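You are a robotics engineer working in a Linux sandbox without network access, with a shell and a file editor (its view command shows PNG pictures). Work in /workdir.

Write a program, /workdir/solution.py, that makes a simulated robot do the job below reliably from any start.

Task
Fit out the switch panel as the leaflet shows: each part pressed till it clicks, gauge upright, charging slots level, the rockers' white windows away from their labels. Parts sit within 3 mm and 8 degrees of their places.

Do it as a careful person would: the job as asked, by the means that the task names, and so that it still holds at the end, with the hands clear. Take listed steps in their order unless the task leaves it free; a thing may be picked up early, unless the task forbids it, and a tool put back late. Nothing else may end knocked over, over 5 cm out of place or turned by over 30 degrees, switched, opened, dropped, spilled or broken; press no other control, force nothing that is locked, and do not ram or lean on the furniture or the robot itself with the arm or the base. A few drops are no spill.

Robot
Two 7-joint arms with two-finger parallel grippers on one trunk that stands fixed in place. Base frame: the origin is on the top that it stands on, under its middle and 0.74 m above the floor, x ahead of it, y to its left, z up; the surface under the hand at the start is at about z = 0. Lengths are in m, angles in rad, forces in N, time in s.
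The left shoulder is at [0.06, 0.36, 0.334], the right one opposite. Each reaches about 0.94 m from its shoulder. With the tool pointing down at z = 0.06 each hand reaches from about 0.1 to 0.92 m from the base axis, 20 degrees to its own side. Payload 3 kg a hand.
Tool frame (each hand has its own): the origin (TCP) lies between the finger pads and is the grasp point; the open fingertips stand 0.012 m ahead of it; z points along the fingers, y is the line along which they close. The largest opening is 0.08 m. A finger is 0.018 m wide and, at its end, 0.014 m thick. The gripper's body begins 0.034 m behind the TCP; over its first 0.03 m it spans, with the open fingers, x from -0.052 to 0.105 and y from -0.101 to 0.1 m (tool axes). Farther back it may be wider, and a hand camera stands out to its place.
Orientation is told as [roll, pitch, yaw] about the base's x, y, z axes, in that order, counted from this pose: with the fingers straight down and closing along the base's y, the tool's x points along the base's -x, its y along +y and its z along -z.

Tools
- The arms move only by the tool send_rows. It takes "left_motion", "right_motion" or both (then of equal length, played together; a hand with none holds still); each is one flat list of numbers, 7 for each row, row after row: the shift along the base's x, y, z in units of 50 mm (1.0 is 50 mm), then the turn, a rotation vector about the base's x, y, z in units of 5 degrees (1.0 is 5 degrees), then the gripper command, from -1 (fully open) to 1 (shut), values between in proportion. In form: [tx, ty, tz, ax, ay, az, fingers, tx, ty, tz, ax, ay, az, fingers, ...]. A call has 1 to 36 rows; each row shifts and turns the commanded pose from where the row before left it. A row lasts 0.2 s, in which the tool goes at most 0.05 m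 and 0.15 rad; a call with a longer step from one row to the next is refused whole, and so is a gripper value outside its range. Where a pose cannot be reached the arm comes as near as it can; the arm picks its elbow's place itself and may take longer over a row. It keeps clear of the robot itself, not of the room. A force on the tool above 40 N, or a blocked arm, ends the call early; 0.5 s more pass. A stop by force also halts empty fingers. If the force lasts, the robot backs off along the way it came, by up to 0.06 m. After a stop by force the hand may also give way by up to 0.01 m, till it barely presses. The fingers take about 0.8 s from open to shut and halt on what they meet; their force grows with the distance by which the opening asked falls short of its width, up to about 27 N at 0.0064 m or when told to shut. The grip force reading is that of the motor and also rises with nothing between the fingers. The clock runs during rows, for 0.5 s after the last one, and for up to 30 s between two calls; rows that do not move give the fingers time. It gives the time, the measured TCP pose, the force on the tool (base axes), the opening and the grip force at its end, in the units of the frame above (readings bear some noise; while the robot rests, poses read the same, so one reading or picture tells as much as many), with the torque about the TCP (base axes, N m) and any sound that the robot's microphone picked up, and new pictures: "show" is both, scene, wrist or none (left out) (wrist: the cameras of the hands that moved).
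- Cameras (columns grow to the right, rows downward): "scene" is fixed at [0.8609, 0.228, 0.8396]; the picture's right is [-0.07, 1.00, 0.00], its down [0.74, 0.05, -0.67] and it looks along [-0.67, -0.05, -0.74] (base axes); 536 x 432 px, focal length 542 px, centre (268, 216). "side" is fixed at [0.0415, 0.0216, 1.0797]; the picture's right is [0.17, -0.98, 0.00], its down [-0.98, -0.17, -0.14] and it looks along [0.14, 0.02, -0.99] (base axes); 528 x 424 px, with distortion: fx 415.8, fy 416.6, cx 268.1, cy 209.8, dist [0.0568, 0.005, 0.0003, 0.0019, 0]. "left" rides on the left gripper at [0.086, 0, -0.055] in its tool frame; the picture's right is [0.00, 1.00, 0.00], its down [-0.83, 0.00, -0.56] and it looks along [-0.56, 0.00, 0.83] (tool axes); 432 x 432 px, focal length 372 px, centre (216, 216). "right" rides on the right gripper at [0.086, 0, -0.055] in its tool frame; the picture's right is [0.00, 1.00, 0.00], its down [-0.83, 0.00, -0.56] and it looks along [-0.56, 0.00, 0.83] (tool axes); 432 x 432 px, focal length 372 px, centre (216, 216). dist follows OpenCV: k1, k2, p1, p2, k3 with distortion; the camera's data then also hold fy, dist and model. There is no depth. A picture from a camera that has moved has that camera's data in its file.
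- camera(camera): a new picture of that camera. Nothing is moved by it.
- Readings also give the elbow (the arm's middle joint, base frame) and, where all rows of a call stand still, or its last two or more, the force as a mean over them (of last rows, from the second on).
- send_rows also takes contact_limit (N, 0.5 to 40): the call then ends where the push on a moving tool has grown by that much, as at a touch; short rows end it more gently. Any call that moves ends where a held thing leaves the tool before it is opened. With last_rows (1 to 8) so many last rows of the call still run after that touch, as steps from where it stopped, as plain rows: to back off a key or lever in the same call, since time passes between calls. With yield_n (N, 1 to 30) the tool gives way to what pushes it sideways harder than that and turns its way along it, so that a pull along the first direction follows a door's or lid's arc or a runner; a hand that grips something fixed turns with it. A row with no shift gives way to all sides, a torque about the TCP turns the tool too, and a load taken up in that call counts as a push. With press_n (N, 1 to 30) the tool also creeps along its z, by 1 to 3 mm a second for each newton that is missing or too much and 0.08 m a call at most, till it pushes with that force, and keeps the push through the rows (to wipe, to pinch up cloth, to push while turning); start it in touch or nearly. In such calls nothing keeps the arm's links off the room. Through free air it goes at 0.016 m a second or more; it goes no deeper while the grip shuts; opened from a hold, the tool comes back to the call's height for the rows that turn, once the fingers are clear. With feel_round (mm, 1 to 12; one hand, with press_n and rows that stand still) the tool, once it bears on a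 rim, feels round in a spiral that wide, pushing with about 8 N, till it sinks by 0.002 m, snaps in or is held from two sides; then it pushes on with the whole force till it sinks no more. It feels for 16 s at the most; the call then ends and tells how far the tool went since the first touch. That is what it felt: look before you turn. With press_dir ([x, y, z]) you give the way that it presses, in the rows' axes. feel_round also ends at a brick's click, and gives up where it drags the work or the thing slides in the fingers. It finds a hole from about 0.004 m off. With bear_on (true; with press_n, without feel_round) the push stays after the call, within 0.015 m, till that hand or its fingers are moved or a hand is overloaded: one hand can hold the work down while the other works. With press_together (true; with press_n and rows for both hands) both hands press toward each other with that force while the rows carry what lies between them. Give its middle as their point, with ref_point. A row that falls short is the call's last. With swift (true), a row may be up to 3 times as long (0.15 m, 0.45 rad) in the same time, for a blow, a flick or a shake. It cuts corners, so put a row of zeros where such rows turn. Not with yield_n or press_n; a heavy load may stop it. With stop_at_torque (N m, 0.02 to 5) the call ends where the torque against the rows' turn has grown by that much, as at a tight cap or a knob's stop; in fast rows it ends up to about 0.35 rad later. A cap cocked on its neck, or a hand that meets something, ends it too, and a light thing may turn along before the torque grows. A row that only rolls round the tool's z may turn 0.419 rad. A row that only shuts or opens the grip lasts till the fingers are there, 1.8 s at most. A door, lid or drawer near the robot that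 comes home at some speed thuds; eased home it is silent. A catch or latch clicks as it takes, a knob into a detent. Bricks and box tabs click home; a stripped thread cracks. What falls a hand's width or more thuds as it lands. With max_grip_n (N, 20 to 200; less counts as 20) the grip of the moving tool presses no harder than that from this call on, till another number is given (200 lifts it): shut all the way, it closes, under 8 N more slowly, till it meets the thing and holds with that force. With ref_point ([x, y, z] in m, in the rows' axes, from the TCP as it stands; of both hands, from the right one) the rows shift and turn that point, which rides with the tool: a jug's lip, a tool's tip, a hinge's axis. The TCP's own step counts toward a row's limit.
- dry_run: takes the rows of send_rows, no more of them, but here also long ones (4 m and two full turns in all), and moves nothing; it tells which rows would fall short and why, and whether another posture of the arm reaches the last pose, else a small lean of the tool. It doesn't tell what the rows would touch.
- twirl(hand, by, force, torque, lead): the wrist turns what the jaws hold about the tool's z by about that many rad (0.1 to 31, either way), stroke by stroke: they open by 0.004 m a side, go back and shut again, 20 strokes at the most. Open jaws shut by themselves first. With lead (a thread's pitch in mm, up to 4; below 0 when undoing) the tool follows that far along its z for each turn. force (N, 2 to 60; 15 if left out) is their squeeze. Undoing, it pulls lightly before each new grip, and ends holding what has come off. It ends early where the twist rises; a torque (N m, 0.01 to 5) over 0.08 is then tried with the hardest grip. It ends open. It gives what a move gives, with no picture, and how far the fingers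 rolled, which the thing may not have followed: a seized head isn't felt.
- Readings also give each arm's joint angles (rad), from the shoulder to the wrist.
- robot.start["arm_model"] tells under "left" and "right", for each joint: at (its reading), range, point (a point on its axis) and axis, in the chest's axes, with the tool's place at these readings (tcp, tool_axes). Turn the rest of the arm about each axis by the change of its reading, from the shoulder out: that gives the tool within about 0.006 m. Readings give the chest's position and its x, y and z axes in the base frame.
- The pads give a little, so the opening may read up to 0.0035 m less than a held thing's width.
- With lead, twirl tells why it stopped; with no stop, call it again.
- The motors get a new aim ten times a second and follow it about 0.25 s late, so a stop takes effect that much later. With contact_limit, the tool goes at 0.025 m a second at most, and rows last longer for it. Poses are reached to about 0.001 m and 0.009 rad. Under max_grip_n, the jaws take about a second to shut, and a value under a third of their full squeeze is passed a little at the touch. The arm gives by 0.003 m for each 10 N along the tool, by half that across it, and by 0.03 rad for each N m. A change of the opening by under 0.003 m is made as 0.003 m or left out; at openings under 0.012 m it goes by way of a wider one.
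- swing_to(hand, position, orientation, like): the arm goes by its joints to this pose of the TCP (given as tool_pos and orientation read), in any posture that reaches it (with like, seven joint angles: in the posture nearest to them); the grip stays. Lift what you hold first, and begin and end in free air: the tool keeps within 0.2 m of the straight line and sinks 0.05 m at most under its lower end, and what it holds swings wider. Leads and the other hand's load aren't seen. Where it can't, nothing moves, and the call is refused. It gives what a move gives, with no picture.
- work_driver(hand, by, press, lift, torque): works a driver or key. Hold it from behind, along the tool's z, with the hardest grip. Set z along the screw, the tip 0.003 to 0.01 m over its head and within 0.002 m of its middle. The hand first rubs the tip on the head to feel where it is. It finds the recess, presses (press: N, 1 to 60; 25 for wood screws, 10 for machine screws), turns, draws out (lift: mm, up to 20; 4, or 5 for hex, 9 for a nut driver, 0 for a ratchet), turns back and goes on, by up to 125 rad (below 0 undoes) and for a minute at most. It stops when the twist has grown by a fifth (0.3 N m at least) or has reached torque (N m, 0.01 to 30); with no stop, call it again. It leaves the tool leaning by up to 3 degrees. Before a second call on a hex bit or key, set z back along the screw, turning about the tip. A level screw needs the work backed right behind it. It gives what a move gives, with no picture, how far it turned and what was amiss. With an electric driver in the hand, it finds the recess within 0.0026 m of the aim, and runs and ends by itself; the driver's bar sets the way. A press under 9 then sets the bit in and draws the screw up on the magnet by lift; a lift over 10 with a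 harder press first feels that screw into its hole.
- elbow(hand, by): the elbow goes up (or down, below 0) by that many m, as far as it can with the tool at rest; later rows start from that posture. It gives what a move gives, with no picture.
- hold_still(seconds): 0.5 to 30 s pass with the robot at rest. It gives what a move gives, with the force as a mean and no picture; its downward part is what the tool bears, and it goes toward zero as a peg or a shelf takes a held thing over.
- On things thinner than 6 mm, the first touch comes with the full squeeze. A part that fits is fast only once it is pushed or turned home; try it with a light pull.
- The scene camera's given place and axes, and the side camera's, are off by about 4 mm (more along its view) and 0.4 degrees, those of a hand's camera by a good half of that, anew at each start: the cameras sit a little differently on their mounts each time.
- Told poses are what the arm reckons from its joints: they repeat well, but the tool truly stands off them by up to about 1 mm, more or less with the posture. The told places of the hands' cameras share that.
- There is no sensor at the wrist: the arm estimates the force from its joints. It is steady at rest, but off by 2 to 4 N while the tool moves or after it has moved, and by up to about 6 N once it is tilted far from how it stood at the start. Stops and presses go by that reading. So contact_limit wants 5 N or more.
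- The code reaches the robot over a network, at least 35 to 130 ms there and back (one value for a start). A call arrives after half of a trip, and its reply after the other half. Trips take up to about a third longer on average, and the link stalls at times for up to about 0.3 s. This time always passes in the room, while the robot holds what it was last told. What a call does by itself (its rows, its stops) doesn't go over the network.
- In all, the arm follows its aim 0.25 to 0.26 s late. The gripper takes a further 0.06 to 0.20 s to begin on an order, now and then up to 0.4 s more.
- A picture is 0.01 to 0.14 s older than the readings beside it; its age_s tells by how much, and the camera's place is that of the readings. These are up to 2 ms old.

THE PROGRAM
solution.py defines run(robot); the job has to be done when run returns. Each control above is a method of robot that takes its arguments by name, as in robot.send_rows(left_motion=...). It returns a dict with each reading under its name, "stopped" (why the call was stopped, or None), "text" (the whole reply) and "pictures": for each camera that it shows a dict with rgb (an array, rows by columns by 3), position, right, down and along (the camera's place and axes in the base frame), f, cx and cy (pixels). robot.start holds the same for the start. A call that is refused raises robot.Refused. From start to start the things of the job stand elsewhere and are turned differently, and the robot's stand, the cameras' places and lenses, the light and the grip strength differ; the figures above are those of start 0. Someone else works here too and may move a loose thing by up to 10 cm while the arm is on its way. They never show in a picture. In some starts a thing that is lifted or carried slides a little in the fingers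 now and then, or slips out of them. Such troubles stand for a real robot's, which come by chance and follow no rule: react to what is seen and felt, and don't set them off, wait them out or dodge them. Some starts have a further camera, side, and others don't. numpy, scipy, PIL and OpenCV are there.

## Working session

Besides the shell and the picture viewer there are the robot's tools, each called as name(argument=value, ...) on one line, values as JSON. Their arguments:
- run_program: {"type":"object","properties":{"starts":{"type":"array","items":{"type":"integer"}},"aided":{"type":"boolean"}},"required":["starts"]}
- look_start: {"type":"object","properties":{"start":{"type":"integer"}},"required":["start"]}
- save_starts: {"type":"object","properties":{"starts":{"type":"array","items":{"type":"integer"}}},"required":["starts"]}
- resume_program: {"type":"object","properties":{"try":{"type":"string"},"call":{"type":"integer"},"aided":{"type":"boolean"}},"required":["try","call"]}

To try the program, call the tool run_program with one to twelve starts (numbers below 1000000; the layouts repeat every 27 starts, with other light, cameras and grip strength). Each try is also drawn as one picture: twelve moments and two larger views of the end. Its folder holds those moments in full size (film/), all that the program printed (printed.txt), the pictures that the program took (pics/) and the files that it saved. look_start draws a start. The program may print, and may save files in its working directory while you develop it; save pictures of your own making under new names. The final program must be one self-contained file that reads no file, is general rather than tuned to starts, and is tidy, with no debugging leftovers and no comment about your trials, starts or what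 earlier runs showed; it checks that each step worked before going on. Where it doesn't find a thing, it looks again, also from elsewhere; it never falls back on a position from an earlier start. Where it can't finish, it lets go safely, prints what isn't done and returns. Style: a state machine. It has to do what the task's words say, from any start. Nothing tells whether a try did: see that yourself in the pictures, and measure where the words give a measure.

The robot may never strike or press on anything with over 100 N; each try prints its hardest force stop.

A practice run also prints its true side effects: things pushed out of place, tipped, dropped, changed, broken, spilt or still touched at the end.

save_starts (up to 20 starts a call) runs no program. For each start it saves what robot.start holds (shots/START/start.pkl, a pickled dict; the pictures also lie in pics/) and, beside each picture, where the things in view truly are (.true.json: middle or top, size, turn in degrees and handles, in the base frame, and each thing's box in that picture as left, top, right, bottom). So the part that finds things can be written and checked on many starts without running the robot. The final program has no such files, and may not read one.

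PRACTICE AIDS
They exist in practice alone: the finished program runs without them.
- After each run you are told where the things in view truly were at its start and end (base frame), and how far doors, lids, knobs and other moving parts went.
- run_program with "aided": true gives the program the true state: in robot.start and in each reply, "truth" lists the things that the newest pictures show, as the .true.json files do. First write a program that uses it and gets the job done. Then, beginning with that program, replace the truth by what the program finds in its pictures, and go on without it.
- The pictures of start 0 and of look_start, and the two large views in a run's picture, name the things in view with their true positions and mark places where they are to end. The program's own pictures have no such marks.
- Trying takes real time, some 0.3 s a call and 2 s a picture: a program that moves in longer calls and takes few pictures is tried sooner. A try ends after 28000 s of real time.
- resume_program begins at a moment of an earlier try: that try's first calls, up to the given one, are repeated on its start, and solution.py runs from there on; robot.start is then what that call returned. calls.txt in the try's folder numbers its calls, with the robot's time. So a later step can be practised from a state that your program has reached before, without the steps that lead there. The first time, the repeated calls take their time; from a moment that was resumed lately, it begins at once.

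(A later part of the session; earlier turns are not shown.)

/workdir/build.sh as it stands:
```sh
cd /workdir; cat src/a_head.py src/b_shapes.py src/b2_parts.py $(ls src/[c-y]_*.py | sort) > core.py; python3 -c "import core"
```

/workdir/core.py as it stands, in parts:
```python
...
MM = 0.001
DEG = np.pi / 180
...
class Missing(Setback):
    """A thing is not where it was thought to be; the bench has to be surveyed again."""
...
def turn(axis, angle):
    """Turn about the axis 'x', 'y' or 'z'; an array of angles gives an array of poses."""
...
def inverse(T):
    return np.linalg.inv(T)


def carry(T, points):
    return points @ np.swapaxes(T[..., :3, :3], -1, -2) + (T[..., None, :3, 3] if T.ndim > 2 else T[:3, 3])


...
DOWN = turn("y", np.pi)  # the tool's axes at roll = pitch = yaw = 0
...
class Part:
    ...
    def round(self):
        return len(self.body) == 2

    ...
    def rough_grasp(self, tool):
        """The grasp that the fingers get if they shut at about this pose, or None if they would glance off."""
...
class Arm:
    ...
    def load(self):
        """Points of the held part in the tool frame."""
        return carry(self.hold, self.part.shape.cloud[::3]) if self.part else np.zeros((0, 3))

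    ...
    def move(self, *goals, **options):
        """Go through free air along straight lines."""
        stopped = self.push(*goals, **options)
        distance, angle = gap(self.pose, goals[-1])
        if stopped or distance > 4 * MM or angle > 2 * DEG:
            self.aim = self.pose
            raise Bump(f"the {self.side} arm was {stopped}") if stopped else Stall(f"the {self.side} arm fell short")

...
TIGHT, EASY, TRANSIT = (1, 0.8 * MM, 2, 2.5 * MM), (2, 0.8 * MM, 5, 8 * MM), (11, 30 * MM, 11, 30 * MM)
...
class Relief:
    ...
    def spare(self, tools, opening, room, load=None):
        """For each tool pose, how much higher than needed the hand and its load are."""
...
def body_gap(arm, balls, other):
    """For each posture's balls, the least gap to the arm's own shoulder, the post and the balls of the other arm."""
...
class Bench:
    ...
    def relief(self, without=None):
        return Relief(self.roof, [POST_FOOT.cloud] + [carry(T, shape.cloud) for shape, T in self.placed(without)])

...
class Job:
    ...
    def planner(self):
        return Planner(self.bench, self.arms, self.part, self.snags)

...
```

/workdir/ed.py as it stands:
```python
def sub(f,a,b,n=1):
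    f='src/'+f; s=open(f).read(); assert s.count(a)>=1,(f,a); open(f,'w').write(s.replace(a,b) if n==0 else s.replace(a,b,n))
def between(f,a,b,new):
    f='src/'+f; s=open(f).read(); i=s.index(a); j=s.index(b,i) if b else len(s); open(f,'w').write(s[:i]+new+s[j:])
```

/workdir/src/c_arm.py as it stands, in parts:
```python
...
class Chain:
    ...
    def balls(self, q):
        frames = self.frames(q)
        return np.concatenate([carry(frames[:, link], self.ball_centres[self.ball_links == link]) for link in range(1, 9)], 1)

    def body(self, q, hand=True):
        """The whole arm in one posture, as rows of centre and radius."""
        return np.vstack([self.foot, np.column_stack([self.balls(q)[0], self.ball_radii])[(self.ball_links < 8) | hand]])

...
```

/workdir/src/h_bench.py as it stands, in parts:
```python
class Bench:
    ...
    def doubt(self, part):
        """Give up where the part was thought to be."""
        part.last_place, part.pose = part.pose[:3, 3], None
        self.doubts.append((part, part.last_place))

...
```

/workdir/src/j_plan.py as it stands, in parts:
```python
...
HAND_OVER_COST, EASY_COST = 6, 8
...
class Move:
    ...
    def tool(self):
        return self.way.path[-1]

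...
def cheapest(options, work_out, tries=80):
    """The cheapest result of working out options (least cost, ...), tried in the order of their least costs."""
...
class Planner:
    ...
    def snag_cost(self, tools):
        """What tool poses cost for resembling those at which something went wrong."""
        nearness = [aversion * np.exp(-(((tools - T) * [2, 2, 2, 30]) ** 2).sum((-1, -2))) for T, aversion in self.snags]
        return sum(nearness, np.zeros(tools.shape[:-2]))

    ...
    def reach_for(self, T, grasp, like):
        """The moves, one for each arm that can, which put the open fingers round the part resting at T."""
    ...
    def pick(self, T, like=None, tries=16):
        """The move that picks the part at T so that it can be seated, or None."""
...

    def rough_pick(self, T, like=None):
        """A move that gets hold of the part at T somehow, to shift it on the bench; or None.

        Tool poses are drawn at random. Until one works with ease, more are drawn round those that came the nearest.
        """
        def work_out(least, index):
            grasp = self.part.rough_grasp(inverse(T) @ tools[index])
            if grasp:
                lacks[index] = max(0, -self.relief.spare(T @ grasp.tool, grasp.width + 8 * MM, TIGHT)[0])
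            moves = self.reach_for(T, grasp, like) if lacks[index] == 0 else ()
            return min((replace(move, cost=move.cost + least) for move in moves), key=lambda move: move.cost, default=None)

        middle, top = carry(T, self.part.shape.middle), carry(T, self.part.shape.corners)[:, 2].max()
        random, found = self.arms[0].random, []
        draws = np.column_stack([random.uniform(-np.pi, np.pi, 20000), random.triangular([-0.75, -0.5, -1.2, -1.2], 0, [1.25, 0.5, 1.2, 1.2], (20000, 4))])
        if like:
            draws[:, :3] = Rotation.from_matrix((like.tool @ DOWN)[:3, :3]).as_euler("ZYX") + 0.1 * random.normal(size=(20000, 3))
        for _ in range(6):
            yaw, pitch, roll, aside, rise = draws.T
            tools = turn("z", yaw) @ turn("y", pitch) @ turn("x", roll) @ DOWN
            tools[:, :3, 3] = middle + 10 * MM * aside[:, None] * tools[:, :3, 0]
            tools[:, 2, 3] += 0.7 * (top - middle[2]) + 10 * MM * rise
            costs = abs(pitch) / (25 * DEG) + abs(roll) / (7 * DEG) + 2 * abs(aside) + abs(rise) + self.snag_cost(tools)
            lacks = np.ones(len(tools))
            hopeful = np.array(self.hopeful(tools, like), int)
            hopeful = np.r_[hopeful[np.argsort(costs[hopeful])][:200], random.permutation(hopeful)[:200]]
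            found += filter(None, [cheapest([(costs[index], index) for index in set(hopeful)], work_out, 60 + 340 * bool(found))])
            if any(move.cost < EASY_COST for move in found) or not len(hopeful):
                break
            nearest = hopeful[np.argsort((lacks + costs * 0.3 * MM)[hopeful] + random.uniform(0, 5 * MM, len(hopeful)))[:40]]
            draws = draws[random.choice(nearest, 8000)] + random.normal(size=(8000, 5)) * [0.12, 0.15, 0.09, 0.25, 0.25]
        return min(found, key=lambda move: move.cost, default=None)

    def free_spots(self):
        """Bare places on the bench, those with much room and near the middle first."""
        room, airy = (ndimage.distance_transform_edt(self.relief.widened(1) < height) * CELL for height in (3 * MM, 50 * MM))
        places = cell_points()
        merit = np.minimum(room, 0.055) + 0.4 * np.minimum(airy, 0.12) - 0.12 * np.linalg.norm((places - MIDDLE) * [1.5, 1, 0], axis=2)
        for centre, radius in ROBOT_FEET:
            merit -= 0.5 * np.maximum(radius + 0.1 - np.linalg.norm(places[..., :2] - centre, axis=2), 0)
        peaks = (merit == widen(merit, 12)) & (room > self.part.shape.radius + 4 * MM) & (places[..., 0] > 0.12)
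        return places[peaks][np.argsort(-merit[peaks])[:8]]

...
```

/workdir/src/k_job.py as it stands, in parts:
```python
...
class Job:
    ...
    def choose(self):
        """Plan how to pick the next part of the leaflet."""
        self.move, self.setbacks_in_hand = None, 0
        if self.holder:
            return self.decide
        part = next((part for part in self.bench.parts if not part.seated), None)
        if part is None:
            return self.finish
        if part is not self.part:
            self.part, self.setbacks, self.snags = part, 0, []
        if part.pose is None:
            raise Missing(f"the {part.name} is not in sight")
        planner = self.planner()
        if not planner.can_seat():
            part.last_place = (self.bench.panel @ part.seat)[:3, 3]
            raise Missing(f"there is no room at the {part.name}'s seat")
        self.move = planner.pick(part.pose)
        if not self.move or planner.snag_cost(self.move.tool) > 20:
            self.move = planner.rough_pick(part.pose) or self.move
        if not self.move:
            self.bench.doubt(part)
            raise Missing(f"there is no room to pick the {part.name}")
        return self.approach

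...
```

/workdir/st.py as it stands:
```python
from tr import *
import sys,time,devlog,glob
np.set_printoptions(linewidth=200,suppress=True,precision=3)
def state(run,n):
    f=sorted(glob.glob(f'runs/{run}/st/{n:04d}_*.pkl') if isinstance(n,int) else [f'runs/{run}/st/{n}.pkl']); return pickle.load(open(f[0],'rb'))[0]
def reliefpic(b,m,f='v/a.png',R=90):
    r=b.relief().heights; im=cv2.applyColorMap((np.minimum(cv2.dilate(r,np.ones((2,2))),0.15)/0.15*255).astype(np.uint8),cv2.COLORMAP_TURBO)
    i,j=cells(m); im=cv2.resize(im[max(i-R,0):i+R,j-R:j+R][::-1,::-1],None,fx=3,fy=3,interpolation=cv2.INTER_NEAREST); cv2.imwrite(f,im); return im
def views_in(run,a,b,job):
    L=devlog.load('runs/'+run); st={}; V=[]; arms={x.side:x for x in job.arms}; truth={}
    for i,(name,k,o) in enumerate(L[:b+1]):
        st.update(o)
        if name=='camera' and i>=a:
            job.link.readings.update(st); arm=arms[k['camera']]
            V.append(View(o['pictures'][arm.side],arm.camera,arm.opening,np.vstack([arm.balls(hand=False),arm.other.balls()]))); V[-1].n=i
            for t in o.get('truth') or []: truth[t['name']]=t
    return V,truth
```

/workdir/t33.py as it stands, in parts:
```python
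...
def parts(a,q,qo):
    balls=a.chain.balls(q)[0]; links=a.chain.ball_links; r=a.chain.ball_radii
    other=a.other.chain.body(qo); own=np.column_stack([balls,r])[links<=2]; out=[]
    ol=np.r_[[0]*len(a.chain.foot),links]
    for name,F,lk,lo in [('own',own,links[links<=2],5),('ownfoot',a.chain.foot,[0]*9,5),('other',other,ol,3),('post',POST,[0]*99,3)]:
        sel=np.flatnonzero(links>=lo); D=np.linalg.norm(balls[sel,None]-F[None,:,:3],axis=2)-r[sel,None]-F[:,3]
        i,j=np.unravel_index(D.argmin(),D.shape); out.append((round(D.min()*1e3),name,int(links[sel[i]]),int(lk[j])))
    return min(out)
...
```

```bash
cd /workdir && cat src/a_head.py | sed -n 1,60p && cat src/f_room.py
```

```text
"""Fit out the switch panel with two arms.

A state machine (class Job, at the end) surveys the bench with the hand cameras and then takes the
parts in the leaflet's order. A standing part is picked by its head. A lying one is picked by its
body and handed to the other hand, which takes its head. The part and its hole are measured in one
picture, and the part is lowered, pressed till it clicks and checked.

Poses are 4 x 4 matrices in the base frame. Lengths are in m, angles in rad, forces in N.
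"""
import contextlib
import functools
import itertools
from dataclasses import dataclass, replace

import cv2
import numpy as np
from scipy import ndimage
from scipy.optimize import linear_sum_assignment
from scipy.spatial.transform import Rotation

MM = 0.001
DEG = np.pi / 180


class Setback(Exception):
    """A step did not work; the state machine decides how to go on."""
    burden = 1.0  # how much of the patience for a part it uses up
    aversion = 4.0  # what later plans pay for trying the same move again


class Refusal(Setback):
    """A move cannot be made as it was planned, and was not begun."""
    burden, aversion = 0.25, 15.0


class Bump(Setback):
    """A hand met something where there should have been free air."""
    aversion = 12.0


class Stall(Setback):
    """An arm did not get where it was sent, though it met nothing."""


class Missing(Setback):
    """A thing is not where it was thought to be; the bench has to be surveyed again."""


# ======================================================================================= poses

def shift(x=0.0, y=0.0, z=0.0):
    T = np.eye(4)
    T[:3, 3] = x, y, z
    return T


def turn(axis, angle):
    """Turn about the axis 'x', 'y' or 'z'; an array of angles gives an array of poses."""
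    i, j = {"x": (1, 2), "y": (2, 0), "z": (0, 1)}[axis]
    T = np.broadcast_to(np.eye(4), np.shape(angle) + (4, 4)).copy()
# ======================================================================== the room for the arms

CELL = 3 * MM
MAP_CORNER, MAP_SHAPE = np.array([-0.25, -1.05]), (368, 700)
UNSEEN = 0.27  # the height assumed where the bench has not been seen
# Room that the hand keeps: cells sideways and height for its fingers and load, then the same for its body.
TIGHT, EASY, TRANSIT = (1, 0.8 * MM, 2, 2.5 * MM), (2, 0.8 * MM, 5, 8 * MM), (11, 30 * MM, 11, 30 * MM)
BODY_GAP, SWING_GAP = 0.024, 0.048  # room that the robot keeps from itself on straight lines and in swings


def cells(points, size=1):
    index = ((points[..., :2] - MAP_CORNER) / CELL).astype(int).clip(0, np.array(MAP_SHAPE) - 1) // size
    return index[..., 0], index[..., 1]


def cell_points(z=0.0):
    places = (np.moveaxis(np.indices(MAP_SHAPE), 0, -1) + 0.5) * CELL + MAP_CORNER
    return np.dstack([places, np.full(MAP_SHAPE, z)])


def widen(heights, count):
    return cv2.dilate(heights, cv2.getStructuringElement(cv2.MORPH_ELLIPSE if count > 1 else cv2.MORPH_RECT, (2 * count + 1,) * 2))


class Relief:
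    """The heights of all that stands on the bench: unknown things (roof) and the points of known ones."""

    def __init__(self, roof, clouds=()):
        self.heights = np.maximum(roof, 1.7 * MM).astype(np.float32)
        for cloud in clouds:
            np.maximum.at(self.heights, cells(cloud), cloud[:, 2].astype(np.float32))
        self.widened = functools.lru_cache(None)(lambda count: widen(self.heights, count))
        coarse = self.heights.reshape(MAP_SHAPE[0] // 4, 4, -1, 4).max((1, 3))
        across = np.hypot(*np.mgrid[-6:7, -6:7]) * 4 * CELL
        self.under_balls = ndimage.grey_dilation(coarse, footprint=across < 0.072, structure=np.sqrt(np.maximum(0.072 ** 2 - across ** 2, 0)))

    def spare(self, tools, opening, room, load=None):
        """For each tool pose, how much higher than needed the hand and its load are."""
        body, fingers = hand_points(round(opening / MM))
        if load is not None:
            fingers = np.vstack([fingers, load])
        spare = []
        for points, (count, height) in zip((fingers, body), (room[:2], room[2:])):
            points = carry(np.reshape(tools, (-1, 4, 4)), points)
            spare.append((points[..., 2] - self.widened(count)[cells(points)]).min(1) - height)
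        return np.minimum(*spare)

    def spare_of_links(self, chain, balls):
        """For each posture's balls, how much higher than needed the elbow, forearm and wrist are."""
        outer = (chain.ball_links >= 4) & (chain.ball_links <= 7)
        return (balls[:, outer, 2] - self.under_balls[cells(balls[:, outer], 4)] - chain.ball_radii[outer] + 0.06).min(1)


def ball_gap(centres, radii, others, other_radii):
    """For each set of centres (n, balls, 3), the least gap between its balls and the other balls, 0.06 at most."""
    if others.ndim == 2 and len(centres):
        near = ((others > centres.min((0, 1)) - 0.2) & (others < centres.max((0, 1)) + 0.2)).all(1)
        others, other_radii = others[near], other_radii[near]
    centres, others = centres.astype(np.float32), others.astype(np.float32)
    squares = (centres ** 2).sum(2)[..., None] + (others ** 2).sum(-1)[..., None, :] - 2 * centres @ np.swapaxes(others, -1, -2)
    return ((np.sqrt(abs(squares)) - other_radii.astype(np.float32)).min(2, initial=1) - radii).min(1, initial=0.06)


def body_gap(arm, balls, other):
    """For each posture's balls, the least gap to the arm's own shoulder, the post and the balls of the other arm."""
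    links, radii = arm.chain.ball_links, arm.chain.ball_radii
    around = np.vstack([other, POST])
    return np.min([ball_gap(balls[:, links >= 5], radii[links >= 5], balls[:, links <= 2], radii[links <= 2]),
                   ball_gap(balls[:, links >= 5], radii[links >= 5], arm.chain.foot[:, :3], arm.chain.foot[:, 3]),
                   ball_gap(balls[:, links >= 3], radii[links >= 3], around[:, :3], around[:, 3])], 0)


def along(path, spacing):
    """Poses closely spaced along straight lines through the path, and where its own poses are among them."""
    poses, marks = [path[0]], [0]
    for start, end in zip(path, path[1:]):
        distance, angle = gap(start, end)
        count = int(np.ceil(max(distance / spacing, angle / 0.2, 0.5)))
        poses += [between(start, end, share) for share in np.arange(1, count + 1) / count]
        marks.append(len(poses) - 1)
    return np.array(poses), marks


@dataclass
class Way:
    """Straight lines from a gate in free air to a last pose, with the arm's postures at the corners."""
    path: list
    postures: list
    other_q: np.ndarray  # how the other arm has to stand meanwhile
    cost: float


def find_way(arm, path, relief, other_q, hands_meet=False, from_gate=True):
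    """The way along the path in the most comfortable posture that keeps clear all along, or None."""
    chain = arm.chain
    q = chain.postures(path[-1], 0.04)
    q, other = q[::1 + len(q) // 40], arm.other.chain.body(other_q, hand=not hands_meet)
    poses, marks = along(path[::-1], 0.04)
    history, strain = np.zeros((len(q), 0, 7)), np.zeros(len(q))
    for index, T in enumerate(poses):
        if not len(q):
            return None
        least_gap, least_slack = (SWING_GAP, 0.12) if from_gate and index == len(poses) - 1 else (BODY_GAP, 0.04)
        q, arrived = chain.follow(q, T)
        balls, slack = chain.balls(q), chain.slack(q)
        gaps = body_gap(arm, balls, other)
        good = arrived & (slack > least_slack) & (q[:, 3] > 0.6) & (gaps > least_gap) & (relief.spare_of_links(chain, balls) > 0)
        strain = np.maximum(strain, 6 * np.maximum(0.3 - slack, 0) + np.interp(gaps, [BODY_GAP, 0.033, 0.05], [6, 1, 0]) + 3 * np.maximum(1.1 - q[:, 3], 0))
        q, strain, history = q[good], strain[good], np.concatenate([history, q[:, None]], 1)[good]
    if not len(q):
        return None
    cost = strain + 0.25 * np.linalg.norm(q[:, [2, 4]], axis=1) ** 2
    return Way(list(path), list(history[cost.argmin(), marks[::-1]]), other_q, cost.min())


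def swing_margins(arm, q, relief):
    """For each posture, the room that it has to spare for a swing: from the robot, from the space behind its post and from the bench."""
    chain, balls = arm.chain, arm.chain.balls(q)
    outer = balls[:, chain.ball_links >= 5]
    return np.array([body_gap(arm, balls, arm.other.balls()) - SWING_GAP, np.maximum(outer[..., 0] - 0.08, outer[..., 1] * arm.outward - 0.25).min(1),
                     relief.spare_of_links(chain, balls) - 0.02, relief.spare(chain.frames(q)[:, 8], arm.opening, TRANSIT, arm.load)]).T


def sweep(a, b):
    return np.linspace(a, b, 2 + int(abs(b - a).max() / 0.08))


def find_route(arm, goal, relief):
    """Postures through which the arm can swing to the goal posture, clear of the robot and the bench.

    If the direct swing is blocked, routes grow from both ends towards random postures until two of them meet.
    """
    chain, start, margins = arm.chain, arm.q, functools.partial(swing_margins, arm, relief=relief)

    def clear_share(a, b):
        return np.minimum.accumulate((margins(sweep(a, b)[1:]) > needed).all(1)).mean()

    def grow(routes, via):
        route = min(routes, key=lambda route: np.linalg.norm(route[-1] - via) + 0.3 * len(route))
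        share = clear_share(route[-1], via)
        if share > 0.2:
            routes.append(route + [route[-1] + (share if share == 1 else 0.7 * share) * (via - route[-1])])
        return share == 1

    def pieces(a, b):
        places = chain.frames(sweep(a, b))[:, 8, :3, 3]
        bulge = np.linalg.norm(places - np.linspace(places[0], places[-1], len(places)), axis=1).max()
        if abs(b - a).max() < 1.3 and bulge < 0.08 and places[:, 2].min() > min(places[0, 2], places[-1, 2]) - 0.03:
            return [b]
        return pieces(a, (a + b) / 2) + pieces((a + b) / 2, b)

    def shortened(route):
        last = next((index for index in range(len(route) - 1, 1, -1) if clear_share(route[0], route[index]) == 1), 1)
        return pieces(route[0], route[last]) + (shortened(route[last:]) if last + 1 < len(route) else [])

    needed = np.minimum(margins(np.array([start, goal])).min(0) - 3 * MM, 0)
    if clear_share(start, goal) == 1:
        return pieces(start, goal)
    random, outbound, inbound = arm.random, [[start]], [[goal]]
    for out, up in (0, 0.1), (0.04, 0.06), (0.08, 0.06), (0.08, 0.14):
        lifted = chain.follow(start, shift(*out * unit((arm.pose[:3, 3] - chain.shoulder) * [1, 1, 0])) @ shift(z=up) @ arm.pose)[0][0]
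        if chain.slack(lifted) > 0.1:
            grow(outbound, lifted)
    for spread in np.linspace(0.03, 1, 600) ** 0.6:
        via = start + random.uniform(0.5 - 0.6 * spread, 0.5 + 0.6 * spread) * (goal - start)
        via[1:6] += random.uniform(0, min(2 * spread + 0.3, 1.2)) * (arm.parked - via)[1:6]
        via += 0.6 * spread * random.normal(size=7)
        if chain.slack(via) > 0.15 and margins(via[None]).min() > 0.01 and all([grow(outbound, via), grow(inbound, via)]):
            return shortened(outbound[-1] + inbound[-1][-2::-1])
    raise Refusal(f"no clear route for the {arm.side} arm")


def viewpoint(arm, eye, target, relief):
    """The most comfortable way to put the arm's camera at the eye, looking at the target, or None."""
    forward = unit(np.subtract(target, eye))
    right = unit(np.cross(forward, [0.01, 0, 1]))
    camera = pose(eye, np.column_stack([right, np.cross(forward, right), forward]))
    tools = camera @ turn("z", np.arange(0, 360, 30) * DEG) @ inverse(CAMERA_MOUNT)
    ways = [find_way(arm, [T], relief, arm.other.q) for T in tools[relief.spare(tools, arm.opening, TRANSIT, arm.load) > 0]]
    ways = [way for way in ways if way and swing_margins(arm, way.postures[0][None], relief).min() > -0.02]
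    return min(ways, key=lambda way: way.cost + 0.25 * np.linalg.norm(way.postures[0] - arm.q) + 1.5 * way.path[0][2, 2], default=None)
```

```bash
cd /workdir && export OPENBLAS_NUM_THREADS=1 && python3 - <<'E'
from ed import *
between('j_plan.py','    def rough_pick(self, T, like=None):','    def free_spots(self):','''    def rough_pick(self, T, like=None):
        """A move that gets hold of the part at T somehow, to shift it on the bench; or None.

        Tool poses are drawn at random. Until one works with ease, more are drawn: half anew, half round those that came the nearest.
        """
        def draw(count):
            draws = random.triangular([-np.pi, -0.9, -0.5, -1.2, -1.2], 0, [np.pi, 1.4, 0.5, 1.2, 1.2], (count, 5))
            draws[:, 0] = random.uniform(-np.pi, np.pi, count)
            if like:
                draws[:, :3] = Rotation.from_matrix((like.tool @ DOWN)[:3, :3]).as_euler("ZYX") + 0.1 * random.normal(size=(count, 3))
            return draws

        def work_out(least, index):
            grasp = self.part.rough_grasp(inverse(T) @ tools[index])
            if grasp:
                lacks[index] = max(0, -self.relief.spare(T @ grasp.tool, grasp.width + 8 * MM, TIGHT)[0])
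            moves = self.reach_for(T, grasp, like) if lacks[index] == 0 else ()
            return min((replace(move, cost=move.cost + least) for move in moves), key=lambda move: move.cost, default=None)

        middle, top = carry(T, self.part.shape.middle), carry(T, self.part.shape.corners)[:, 2].max()
        random, found, reach = self.arms[0].random, [], max(10 * MM, 0.45 * self.part.shape.radius)
        draws = draw(20000)
        for _ in range(6):
            yaw, pitch, roll, aside, rise = draws.T
            tools = turn("z", yaw) @ turn("y", pitch) @ turn("x", roll) @ DOWN
            tools[:, :3, 3] = middle + reach * aside[:, None] * tools[:, :3, 0]
            tools[:, 2, 3] += 0.7 * (top - middle[2]) + reach * rise
            costs = abs(pitch) / (25 * DEG) + abs(roll) / (7 * DEG) + 2 * abs(aside) + abs(rise) + self.snag_cost(tools)
            lacks = np.ones(len(tools))
            hopeful = np.array(self.hopeful(tools, like), int)
            hopeful = np.r_[hopeful[np.argsort(costs[hopeful])][:200], random.permutation(hopeful)[:200]]
            found += filter(None, [cheapest([(costs[index], index) for index in set(hopeful)], work_out, 60 + 340 * bool(found))])
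            if any(move.cost < EASY_COST for move in found) or not len(hopeful):
                break
            nearest = hopeful[np.argsort((lacks + costs * 0.3 * MM)[hopeful] + random.uniform(0, 5 * MM, len(hopeful)))[:40]]
            draws = np.vstack([draw(15000), draws[random.choice(nearest, 3000)] + random.normal(size=(3000, 5)) * [0.12, 0.15, 0.09, 0.25, 0.25]])
        return min(found, key=lambda move: move.cost, default=None)

''')
E
sh build.sh; cat > t91.py <<'E'
from st import *
job=pickle.load(open('v/job56.pkl','rb')); p=job.bench.parts[0]
print(p.shape.radius, [ (x.name, round(x.shape.radius,3)) for x in job.bench.parts])
def detail(arm,q,oq): return body_gap(arm,arm.chain.balls(q),arm.other.chain.body(oq))[0]
job.snags=[]
for k in range(6):
    for a in job.arms: a.random=np.random.default_rng(k)
    t0=time.time(); pl=job.planner(); m=pl.pick(p.pose) or pl.rough_pick(p.pose)
    print(m and (m.arm.side,m.grasp.kind,round(m.cost,1),np.round(m.tool[:3,3],3),np.round(Rotation.from_matrix((m.tool@DOWN)[:3,:3]).as_euler('ZYX')/DEG),np.round([detail(m.arm,q,m.way.other_q) for q in m.way.postures],3)),f'{time.time()-t0:.1f}s')
E
python3 t91.py
```

```text
0.032907920822197206 [('gauge', np.float64(0.033)), ('charging outlet', np.float64(0.026)), ('power outlet', np.float64(0.026)), ('dimmer', np.float64(0.027)), ('knob', np.float64(0.016)), ('red rocker', np.float64(0.029)), ('green rocker', np.float64(0.029)), ('blue rocker', np.float64(0.029)), ('yellow rocker', np.float64(0.029))]
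('left', 'rough', np.float64(10.4), array([ 0.199, -0.354,  0.038]), array([154., -11.,  17.]), array([0.06 , 0.029, 0.028])) 15.3s
('left', 'rough', np.float64(10.6), array([ 0.209, -0.344,  0.034]), array([47., 44., -0.]), array([0.06 , 0.039, 0.036])) 19.5s
('left', 'rough', np.float64(11.0), array([ 0.202, -0.354,  0.038]), array([154.,  -9.,  21.]), array([0.06, 0.03, 0.03])) 13.1s
('left', 'rough', np.float64(10.1), array([ 0.201, -0.355,  0.036]), array([153.,  -9.,  21.]), array([0.06, 0.03, 0.03])) 13.6s
('left', 'rough', np.float64(10.1), array([ 0.209, -0.343,  0.031]), array([50., 40.,  2.]), array([0.06 , 0.036, 0.034])) 17.5s
('left', 'rough', np.float64(10.1), array([ 0.207, -0.345,  0.036]), array([49., 47.,  0.]), array([0.06 , 0.038, 0.033])) 18.5s
```

```bash
cd /workdir && export OPENBLAS_NUM_THREADS=1 && python3 - <<'E'
from ed import *
sub('k_job.py','''        if not self.move:
            self.bench.doubt(part)
            raise Missing(f"there is no room to pick the {part.name}")''','''        if not self.move or planner.snag_cost(self.move.tool) > 35:
            self.bench.doubt(part)
            self.move, self.snags = None, [(tool, aversion / 2) for tool, aversion in self.snags]
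            raise Missing(f"there is no room to pick the {part.name}")''')
E
sh build.sh; sed -n '/def doubt/,/^$/p' src/h_bench.py; cat > t95.py <<'E'
from st import *
job=pickle.load(open('v/job56.pkl','rb')); p=job.bench.parts[0]
def detail(arm,q,oq): return body_gap(arm,arm.chain.balls(q),arm.other.chain.body(oq))[0]
job.snags=[]
for a in job.arms: a.random=np.random.default_rng(0)
for k in range(5):
    t0=time.time(); pl=job.planner(); m=pl.pick(p.pose) or pl.rough_pick(p.pose)
    print(m and (m.arm.side,m.grasp.kind,round(m.cost,1),np.round(m.tool[:3,3],3),np.round(Rotation.from_matrix((m.tool@DOWN)[:3,:3]).as_euler('ZYX')/DEG),np.round([detail(m.arm,q,m.way.other_q) for q in m.way.postures],3)),f'{time.time()-t0:.1f}s')
    if m: job.snags.append((m.tool,15))
E
python3 t95.py; cat src/h_bench.py
```

```text
    def doubt(self, part):
        """Give up where the part was thought to be."""
        part.last_place, part.pose = part.pose[:3, 3], None
        self.doubts.append((part, part.last_place))

    def doubts_about(self, part, T):
        return sum(doubted is part and np.linalg.norm(place - T[:3, 3]) < 0.02 for doubted, place in self.doubts)

('left', 'rough', np.float64(10.4), array([ 0.199, -0.354,  0.038]), array([154., -11.,  17.]), array([0.06 , 0.029, 0.028])) 15.3s
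('left', 'rough', np.float64(10.7), array([ 0.206, -0.346,  0.032]), array([52., 46.,  4.]), array([0.06 , 0.037, 0.032])) 20.8s
('left', 'rough', np.float64(19.5), array([ 0.206, -0.343,  0.032]), array([62., 28., 11.]), array([0.06 , 0.031, 0.026])) 11.2s
('left', 'rough', np.float64(20.0), array([ 0.199, -0.354,  0.045]), array([42., 62., -5.]), array([0.06 , 0.033, 0.025])) 8.2s
('left', 'rough', np.float64(21.4), array([ 0.213, -0.361,  0.034]), array([155.,   1.,  17.]), array([0.06 , 0.028, 0.027])) 4.8s
class Bench:
    """What is known about the bench: the panel, its parts and the heights of everything else."""

    def __init__(self):
        self.panel, self.parts = None, leaflet_parts()
        self.roof = np.full(MAP_SHAPE, UNSEEN, np.float32)
        self.doubts = []  # parts and places at which a closer look did not find them

    @property
    def seated(self):
        return [part for part in self.parts if part.seated]

    def placed(self, without=None):
        """Shapes and poses of the panel, the seated parts and the resting ones."""
        if self.panel is None:
            return []
        return [(PANEL, self.panel)] + [(part.shape, self.panel @ part.seat if part.seated else part.pose)
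                                        for part in self.parts if part is not without and (part.seated or part.pose is not None)]

    def relief(self, without=None):
        return Relief(self.roof, [POST_FOOT.cloud] + [carry(T, shape.cloud) for shape, T in self.placed(without)])

    def near(self, place, without, radius=0.13):
        """Solids and poses of the things that may hide what is at a place."""
        return [(shape.solids[:1] if shape is PANEL else shape.solids, T) for shape, T in self.placed(without)
                if np.linalg.norm(T[:2, 3] - place[:2]) < radius + shape.radius]

    def study(self, views, held):
        """Learn everything anew from a survey's views."""
        self.find_panel(views)
        roof = carve(views)
        loose = [part for part in self.parts if not part.seated and part not in held]
        for part in loose:
            part.pose = None
        for part in sorted(loose, key=lambda part: -PAINTS.index(part.paint)):
            self.find_part(part, views, roof)
        for shape, T in self.placed():
            corners = carry(T, shape.corners)
            footprint = np.zeros(MAP_SHAPE, np.float32)
            cv2.fillConvexPoly(footprint, cv2.convexHull(np.column_stack(cells(corners)[::-1]).astype(np.int32)), 1)
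            top = corners[:, 2].max()
            for cells_round, height in (1, 1), (3, top + 0.03), (7, 0.022), (10 if shape is PANEL else 0, 0.03):
                roof[roof < widen(footprint, cells_round) * height] = 0
        for centre, radius in ROBOT_FEET:
            roof[np.linalg.norm(cell_points()[..., :2] - centre, axis=2) < radius] = 0
        roof[cell_points()[..., 0] < BENCH_BACK] = 0
        self.roof = np.maximum(roof, widen(roof * (roof > 0.17), 4))

    def find_panel(self, views):
        headings = np.arange(0, 360, 3) * DEG if self.panel is None else heading(self.panel) + np.arange(-60, 61, 3) * DEG
        cameras = list({view.camera: None for view in views if self.panel is None})
        panel, match = calibrate(spot_panel(views, headings), views, self.seated, cameras)
        if match < 0.55:
            raise Missing("the panel was not found")
        if self.panel is None:
            for colour, column in zip(read_labels(panel, views), ROCKER_COLUMNS):
                next(part for part in self.parts if part.paint == colour).seat = shift(column * MM, ROCKER_ROW * MM)
        self.panel = panel

    def find_part(self, part, views, roof):
        """Search the likeliest places on the bench first, then the panel's top, then less likely places."""
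        x, y, _ = np.moveaxis(abs(carry(inverse(self.panel), cell_points())), 2, 0)
        on_panel, remote = (x < 0.13) & (y < 0.075), np.maximum(np.hypot(x, y) - 0.3, 0)
        if part.last_place is not None:
            remote = np.minimum(remote + 0.2, np.maximum(np.linalg.norm((cell_points() - part.last_place)[..., :2], axis=2) - 0.1, 0))
        known, seat = [carry(T, shape.corners) for shape, T in self.placed()], self.panel @ part.seat
        score = patches(part.paint, views, known, 0) + 0.5 * stand_out(np.float32(roof > 0.012), 3, 10)
        low, by_bare_bench = roof < 0.12, widen(np.uint8(roof == 0), 8) > 0
        places = likely_places(score, (widen(roof, 3) > 0) & (low | by_bare_bench) & ~on_panel, 0.6 * remote + 0.15 * ~low, 0)

        def searches():
            yield matches(part, places[:12], views, self.panel)
            on_top = likely_places(patches(part.paint, views, known[1:], PANEL_TOP), on_panel, 0, PANEL_TOP)
            yield matches(part, on_top[:12], views, self.panel) + [settle(part, seat, views_of(seat[:3, 3], views, self.panel, 4), 3)]
            for first in 12, 24, 36:
                yield matches(part, places[first:first + 12], views, self.panel)

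        best = 0.42
        for found in searches():
            for T, match in found:
                match -= 0.1 * self.doubts_about(part, T) + 0.25 * remote[cells(T[:3, 3])]
                if match > best and not self.taken(carry(T, part.shape.middle), part):
                    best, part.pose, part.marks_read = match, T, False
            if best > 0.58:
                break
        if part.pose is not None:
            part.pose = turned_by_marks(part, part.pose, views_of(part.pose[:3, 3] - [0, 0, 0.02], views, self.panel, 8))

    def find_again(self, part, place, views):
        """Find a part that has just been let go at a place; it may have toppled."""
        places = [place, *(place + 0.035 * turn("z", np.arange(0, 360, 60) * DEG)[:, :3, 0])]
        likeliest = sorted((guess for near in places for guess in guesses(part, near, views)), key=lambda guess: -guess[0])[:8]
        T, match = max((settle(part, T, views, 6) for _, T in likeliest), key=lambda option: option[1])
        part.last_place, part.marks_read = place, False
        part.pose = turned_by_marks(part, T, views) if match > 0.36 else None

    def doubt(self, part):
        """Give up where the part was thought to be."""
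        part.last_place, part.pose = part.pose[:3, 3], None
        self.doubts.append((part, part.last_place))

    def doubts_about(self, part, T):
        return sum(doubted is part and np.linalg.norm(place - T[:3, 3]) < 0.02 for doubted, place in self.doubts)

    def taken(self, place, part):
        return any(np.linalg.norm(carry(T, shape.middle) - place) < 0.018 for shape, T in self.placed(part)[1:])


def turned_by_marks(part, T, views):
    """The part's pose T, turned to agree with the marks on its face, or with its bore, where the views show them."""
    if views and not part.has_stem:
        T = right_end_up(part, T, views)
    angle = read_marks(part, [(view, T) for view in views]) if part.marks else 0
    part.marks_read |= angle is not None
    return T @ turn("z", angle or 0)
```

```bash
cd /workdir && export OPENBLAS_NUM_THREADS=1 && cat t48.py | head -50; (timeout 560 python3 t48.py 0 > t48_0.txt 2>&1 &) ; timeout 560 python3 t48.py 1 > t48_1.txt 2>&1; sleep 5; cut -c1-220 t48_0.txt t48_1.txt
```

```text
"""study on all recorded surveys against the truth"""
from st import *
import os,core
def cases():
    for s in list(range(27,52))+[53]:
        yield s,(lambda s=s:(*survey(s),None))
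    for run in sorted(glob.glob('runs/016*')):
        T=[l.split() for l in open(run+'/trace.txt') if ' t=' in l and l[0].isdigit()]
        for a,b in zip(T,T[1:]):
            if a[2]=='survey' and int(a[0])>10 and int(a[0])<400 or a[2]=='survey' and '28' in run and int(a[0])>10:
                def f(run=run,a=a,b=b):
                    job=state(run[5:],f'{int(b[0]):04d}_{b[2]}'); return (*views_in(run[5:],int(a[0]),int(b[0]),job),job)
                yield run[-2:]+'/'+a[0],f
for i,(s,f) in enumerate(cases()):
    if i%2!=int(sys.argv[1]): continue
    V,truth,job=f(); b=Bench(); t0=time.time()
    if job:
        b.panel=job.bench.panel
        for p,o in zip(b.parts,job.bench.parts): p.seated,p.seat=o.seated,o.seat
    b.study(V,[]); out=[]
    for p in b.parts:
        if p.seated or NAMES[p.name] not in truth: continue
        if p.pose is None: out.append(p.name+' MISSING'); continue
        e=np.linalg.norm(carry(p.pose,p.shape.middle)-truth[NAMES[p.name]]['centre'])
        if e>0.005: out.append(f'{p.name} {e*1e3:.0f}')
    if not job: pickle.dump((b.panel,b.roof,[(p.pose,p.seat) for p in b.parts]),open(f'v/bench{s}.pkl','wb'))
    print(s,f'{time.time()-t0:.0f}s',out,flush=True)
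27 21s []
29 22s []
31 23s []
33 23s []
35 23s []
37 24s []
39 26s []
41 32s ['yellow rocker MISSING']
43 33s ['yellow rocker MISSING']
45 27s []
47 27s []
49 26s []
51 24s []
Traceback (most recent call last):
  File "/workdir/t48.py", line 16, in <module>
    V,truth,job=f(); b=Bench(); t0=time.time()
                ~^^
  File "/workdir/t48.py", line 12, in f
    job=state(run[5:],f'{int(b[0]):04d}_{b[2]}'); return (*views_in(run[5:],int(a[0]),int(b[0]),job),job)
  File "/workdir/st.py", line 5, in state
    f=sorted(glob.glob(f'runs/{run}/st/{n:04d}_*.pkl') if isinstance(n,int) else [f'runs/{run}/st/{n}.pkl']); return pickle.load(open(f[0],'rb'))[0]
                                                                                                                                 ~~~~^^^^^^^^^^^
FileNotFoundError: [Errno 2] No such file or directory: 'runs/016_start28/st/0527_choose.pkl'
28 26s ['yellow rocker MISSING']
30 23s []
32 22s []
34 22s []
36 25s []
38 25s []
40 26s []
42 25s []
44 27s []
46 27s []
48 27s []
50 27s []
53 28s []
Traceback (most recent call last):
  File "/workdir/t48.py", line 16, in <module>
    V,truth,job=f(); b=Bench(); t0=time.time()
                ~^^
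  File "/workdir/t48.py", line 12, in f
    job=state(run[5:],f'{int(b[0]):04d}_{b[2]}'); return (*views_in(run[5:],int(a[0]),int(b[0]),job),job)
  File "/workdir/st.py", line 5, in state
    f=sorted(glob.glob(f'runs/{run}/st/{n:04d}_*.pkl') if isinstance(n,int) else [f'runs/{run}/st/{n}.pkl']); return pickle.load(open(f[0],'rb'))[0]
                                                                                                                                 ~~~~^^^^^^^^^^^
FileNotFoundError: [Errno 2] No such file or directory: 'runs/016_start31/st/0143_choose.pkl'
```

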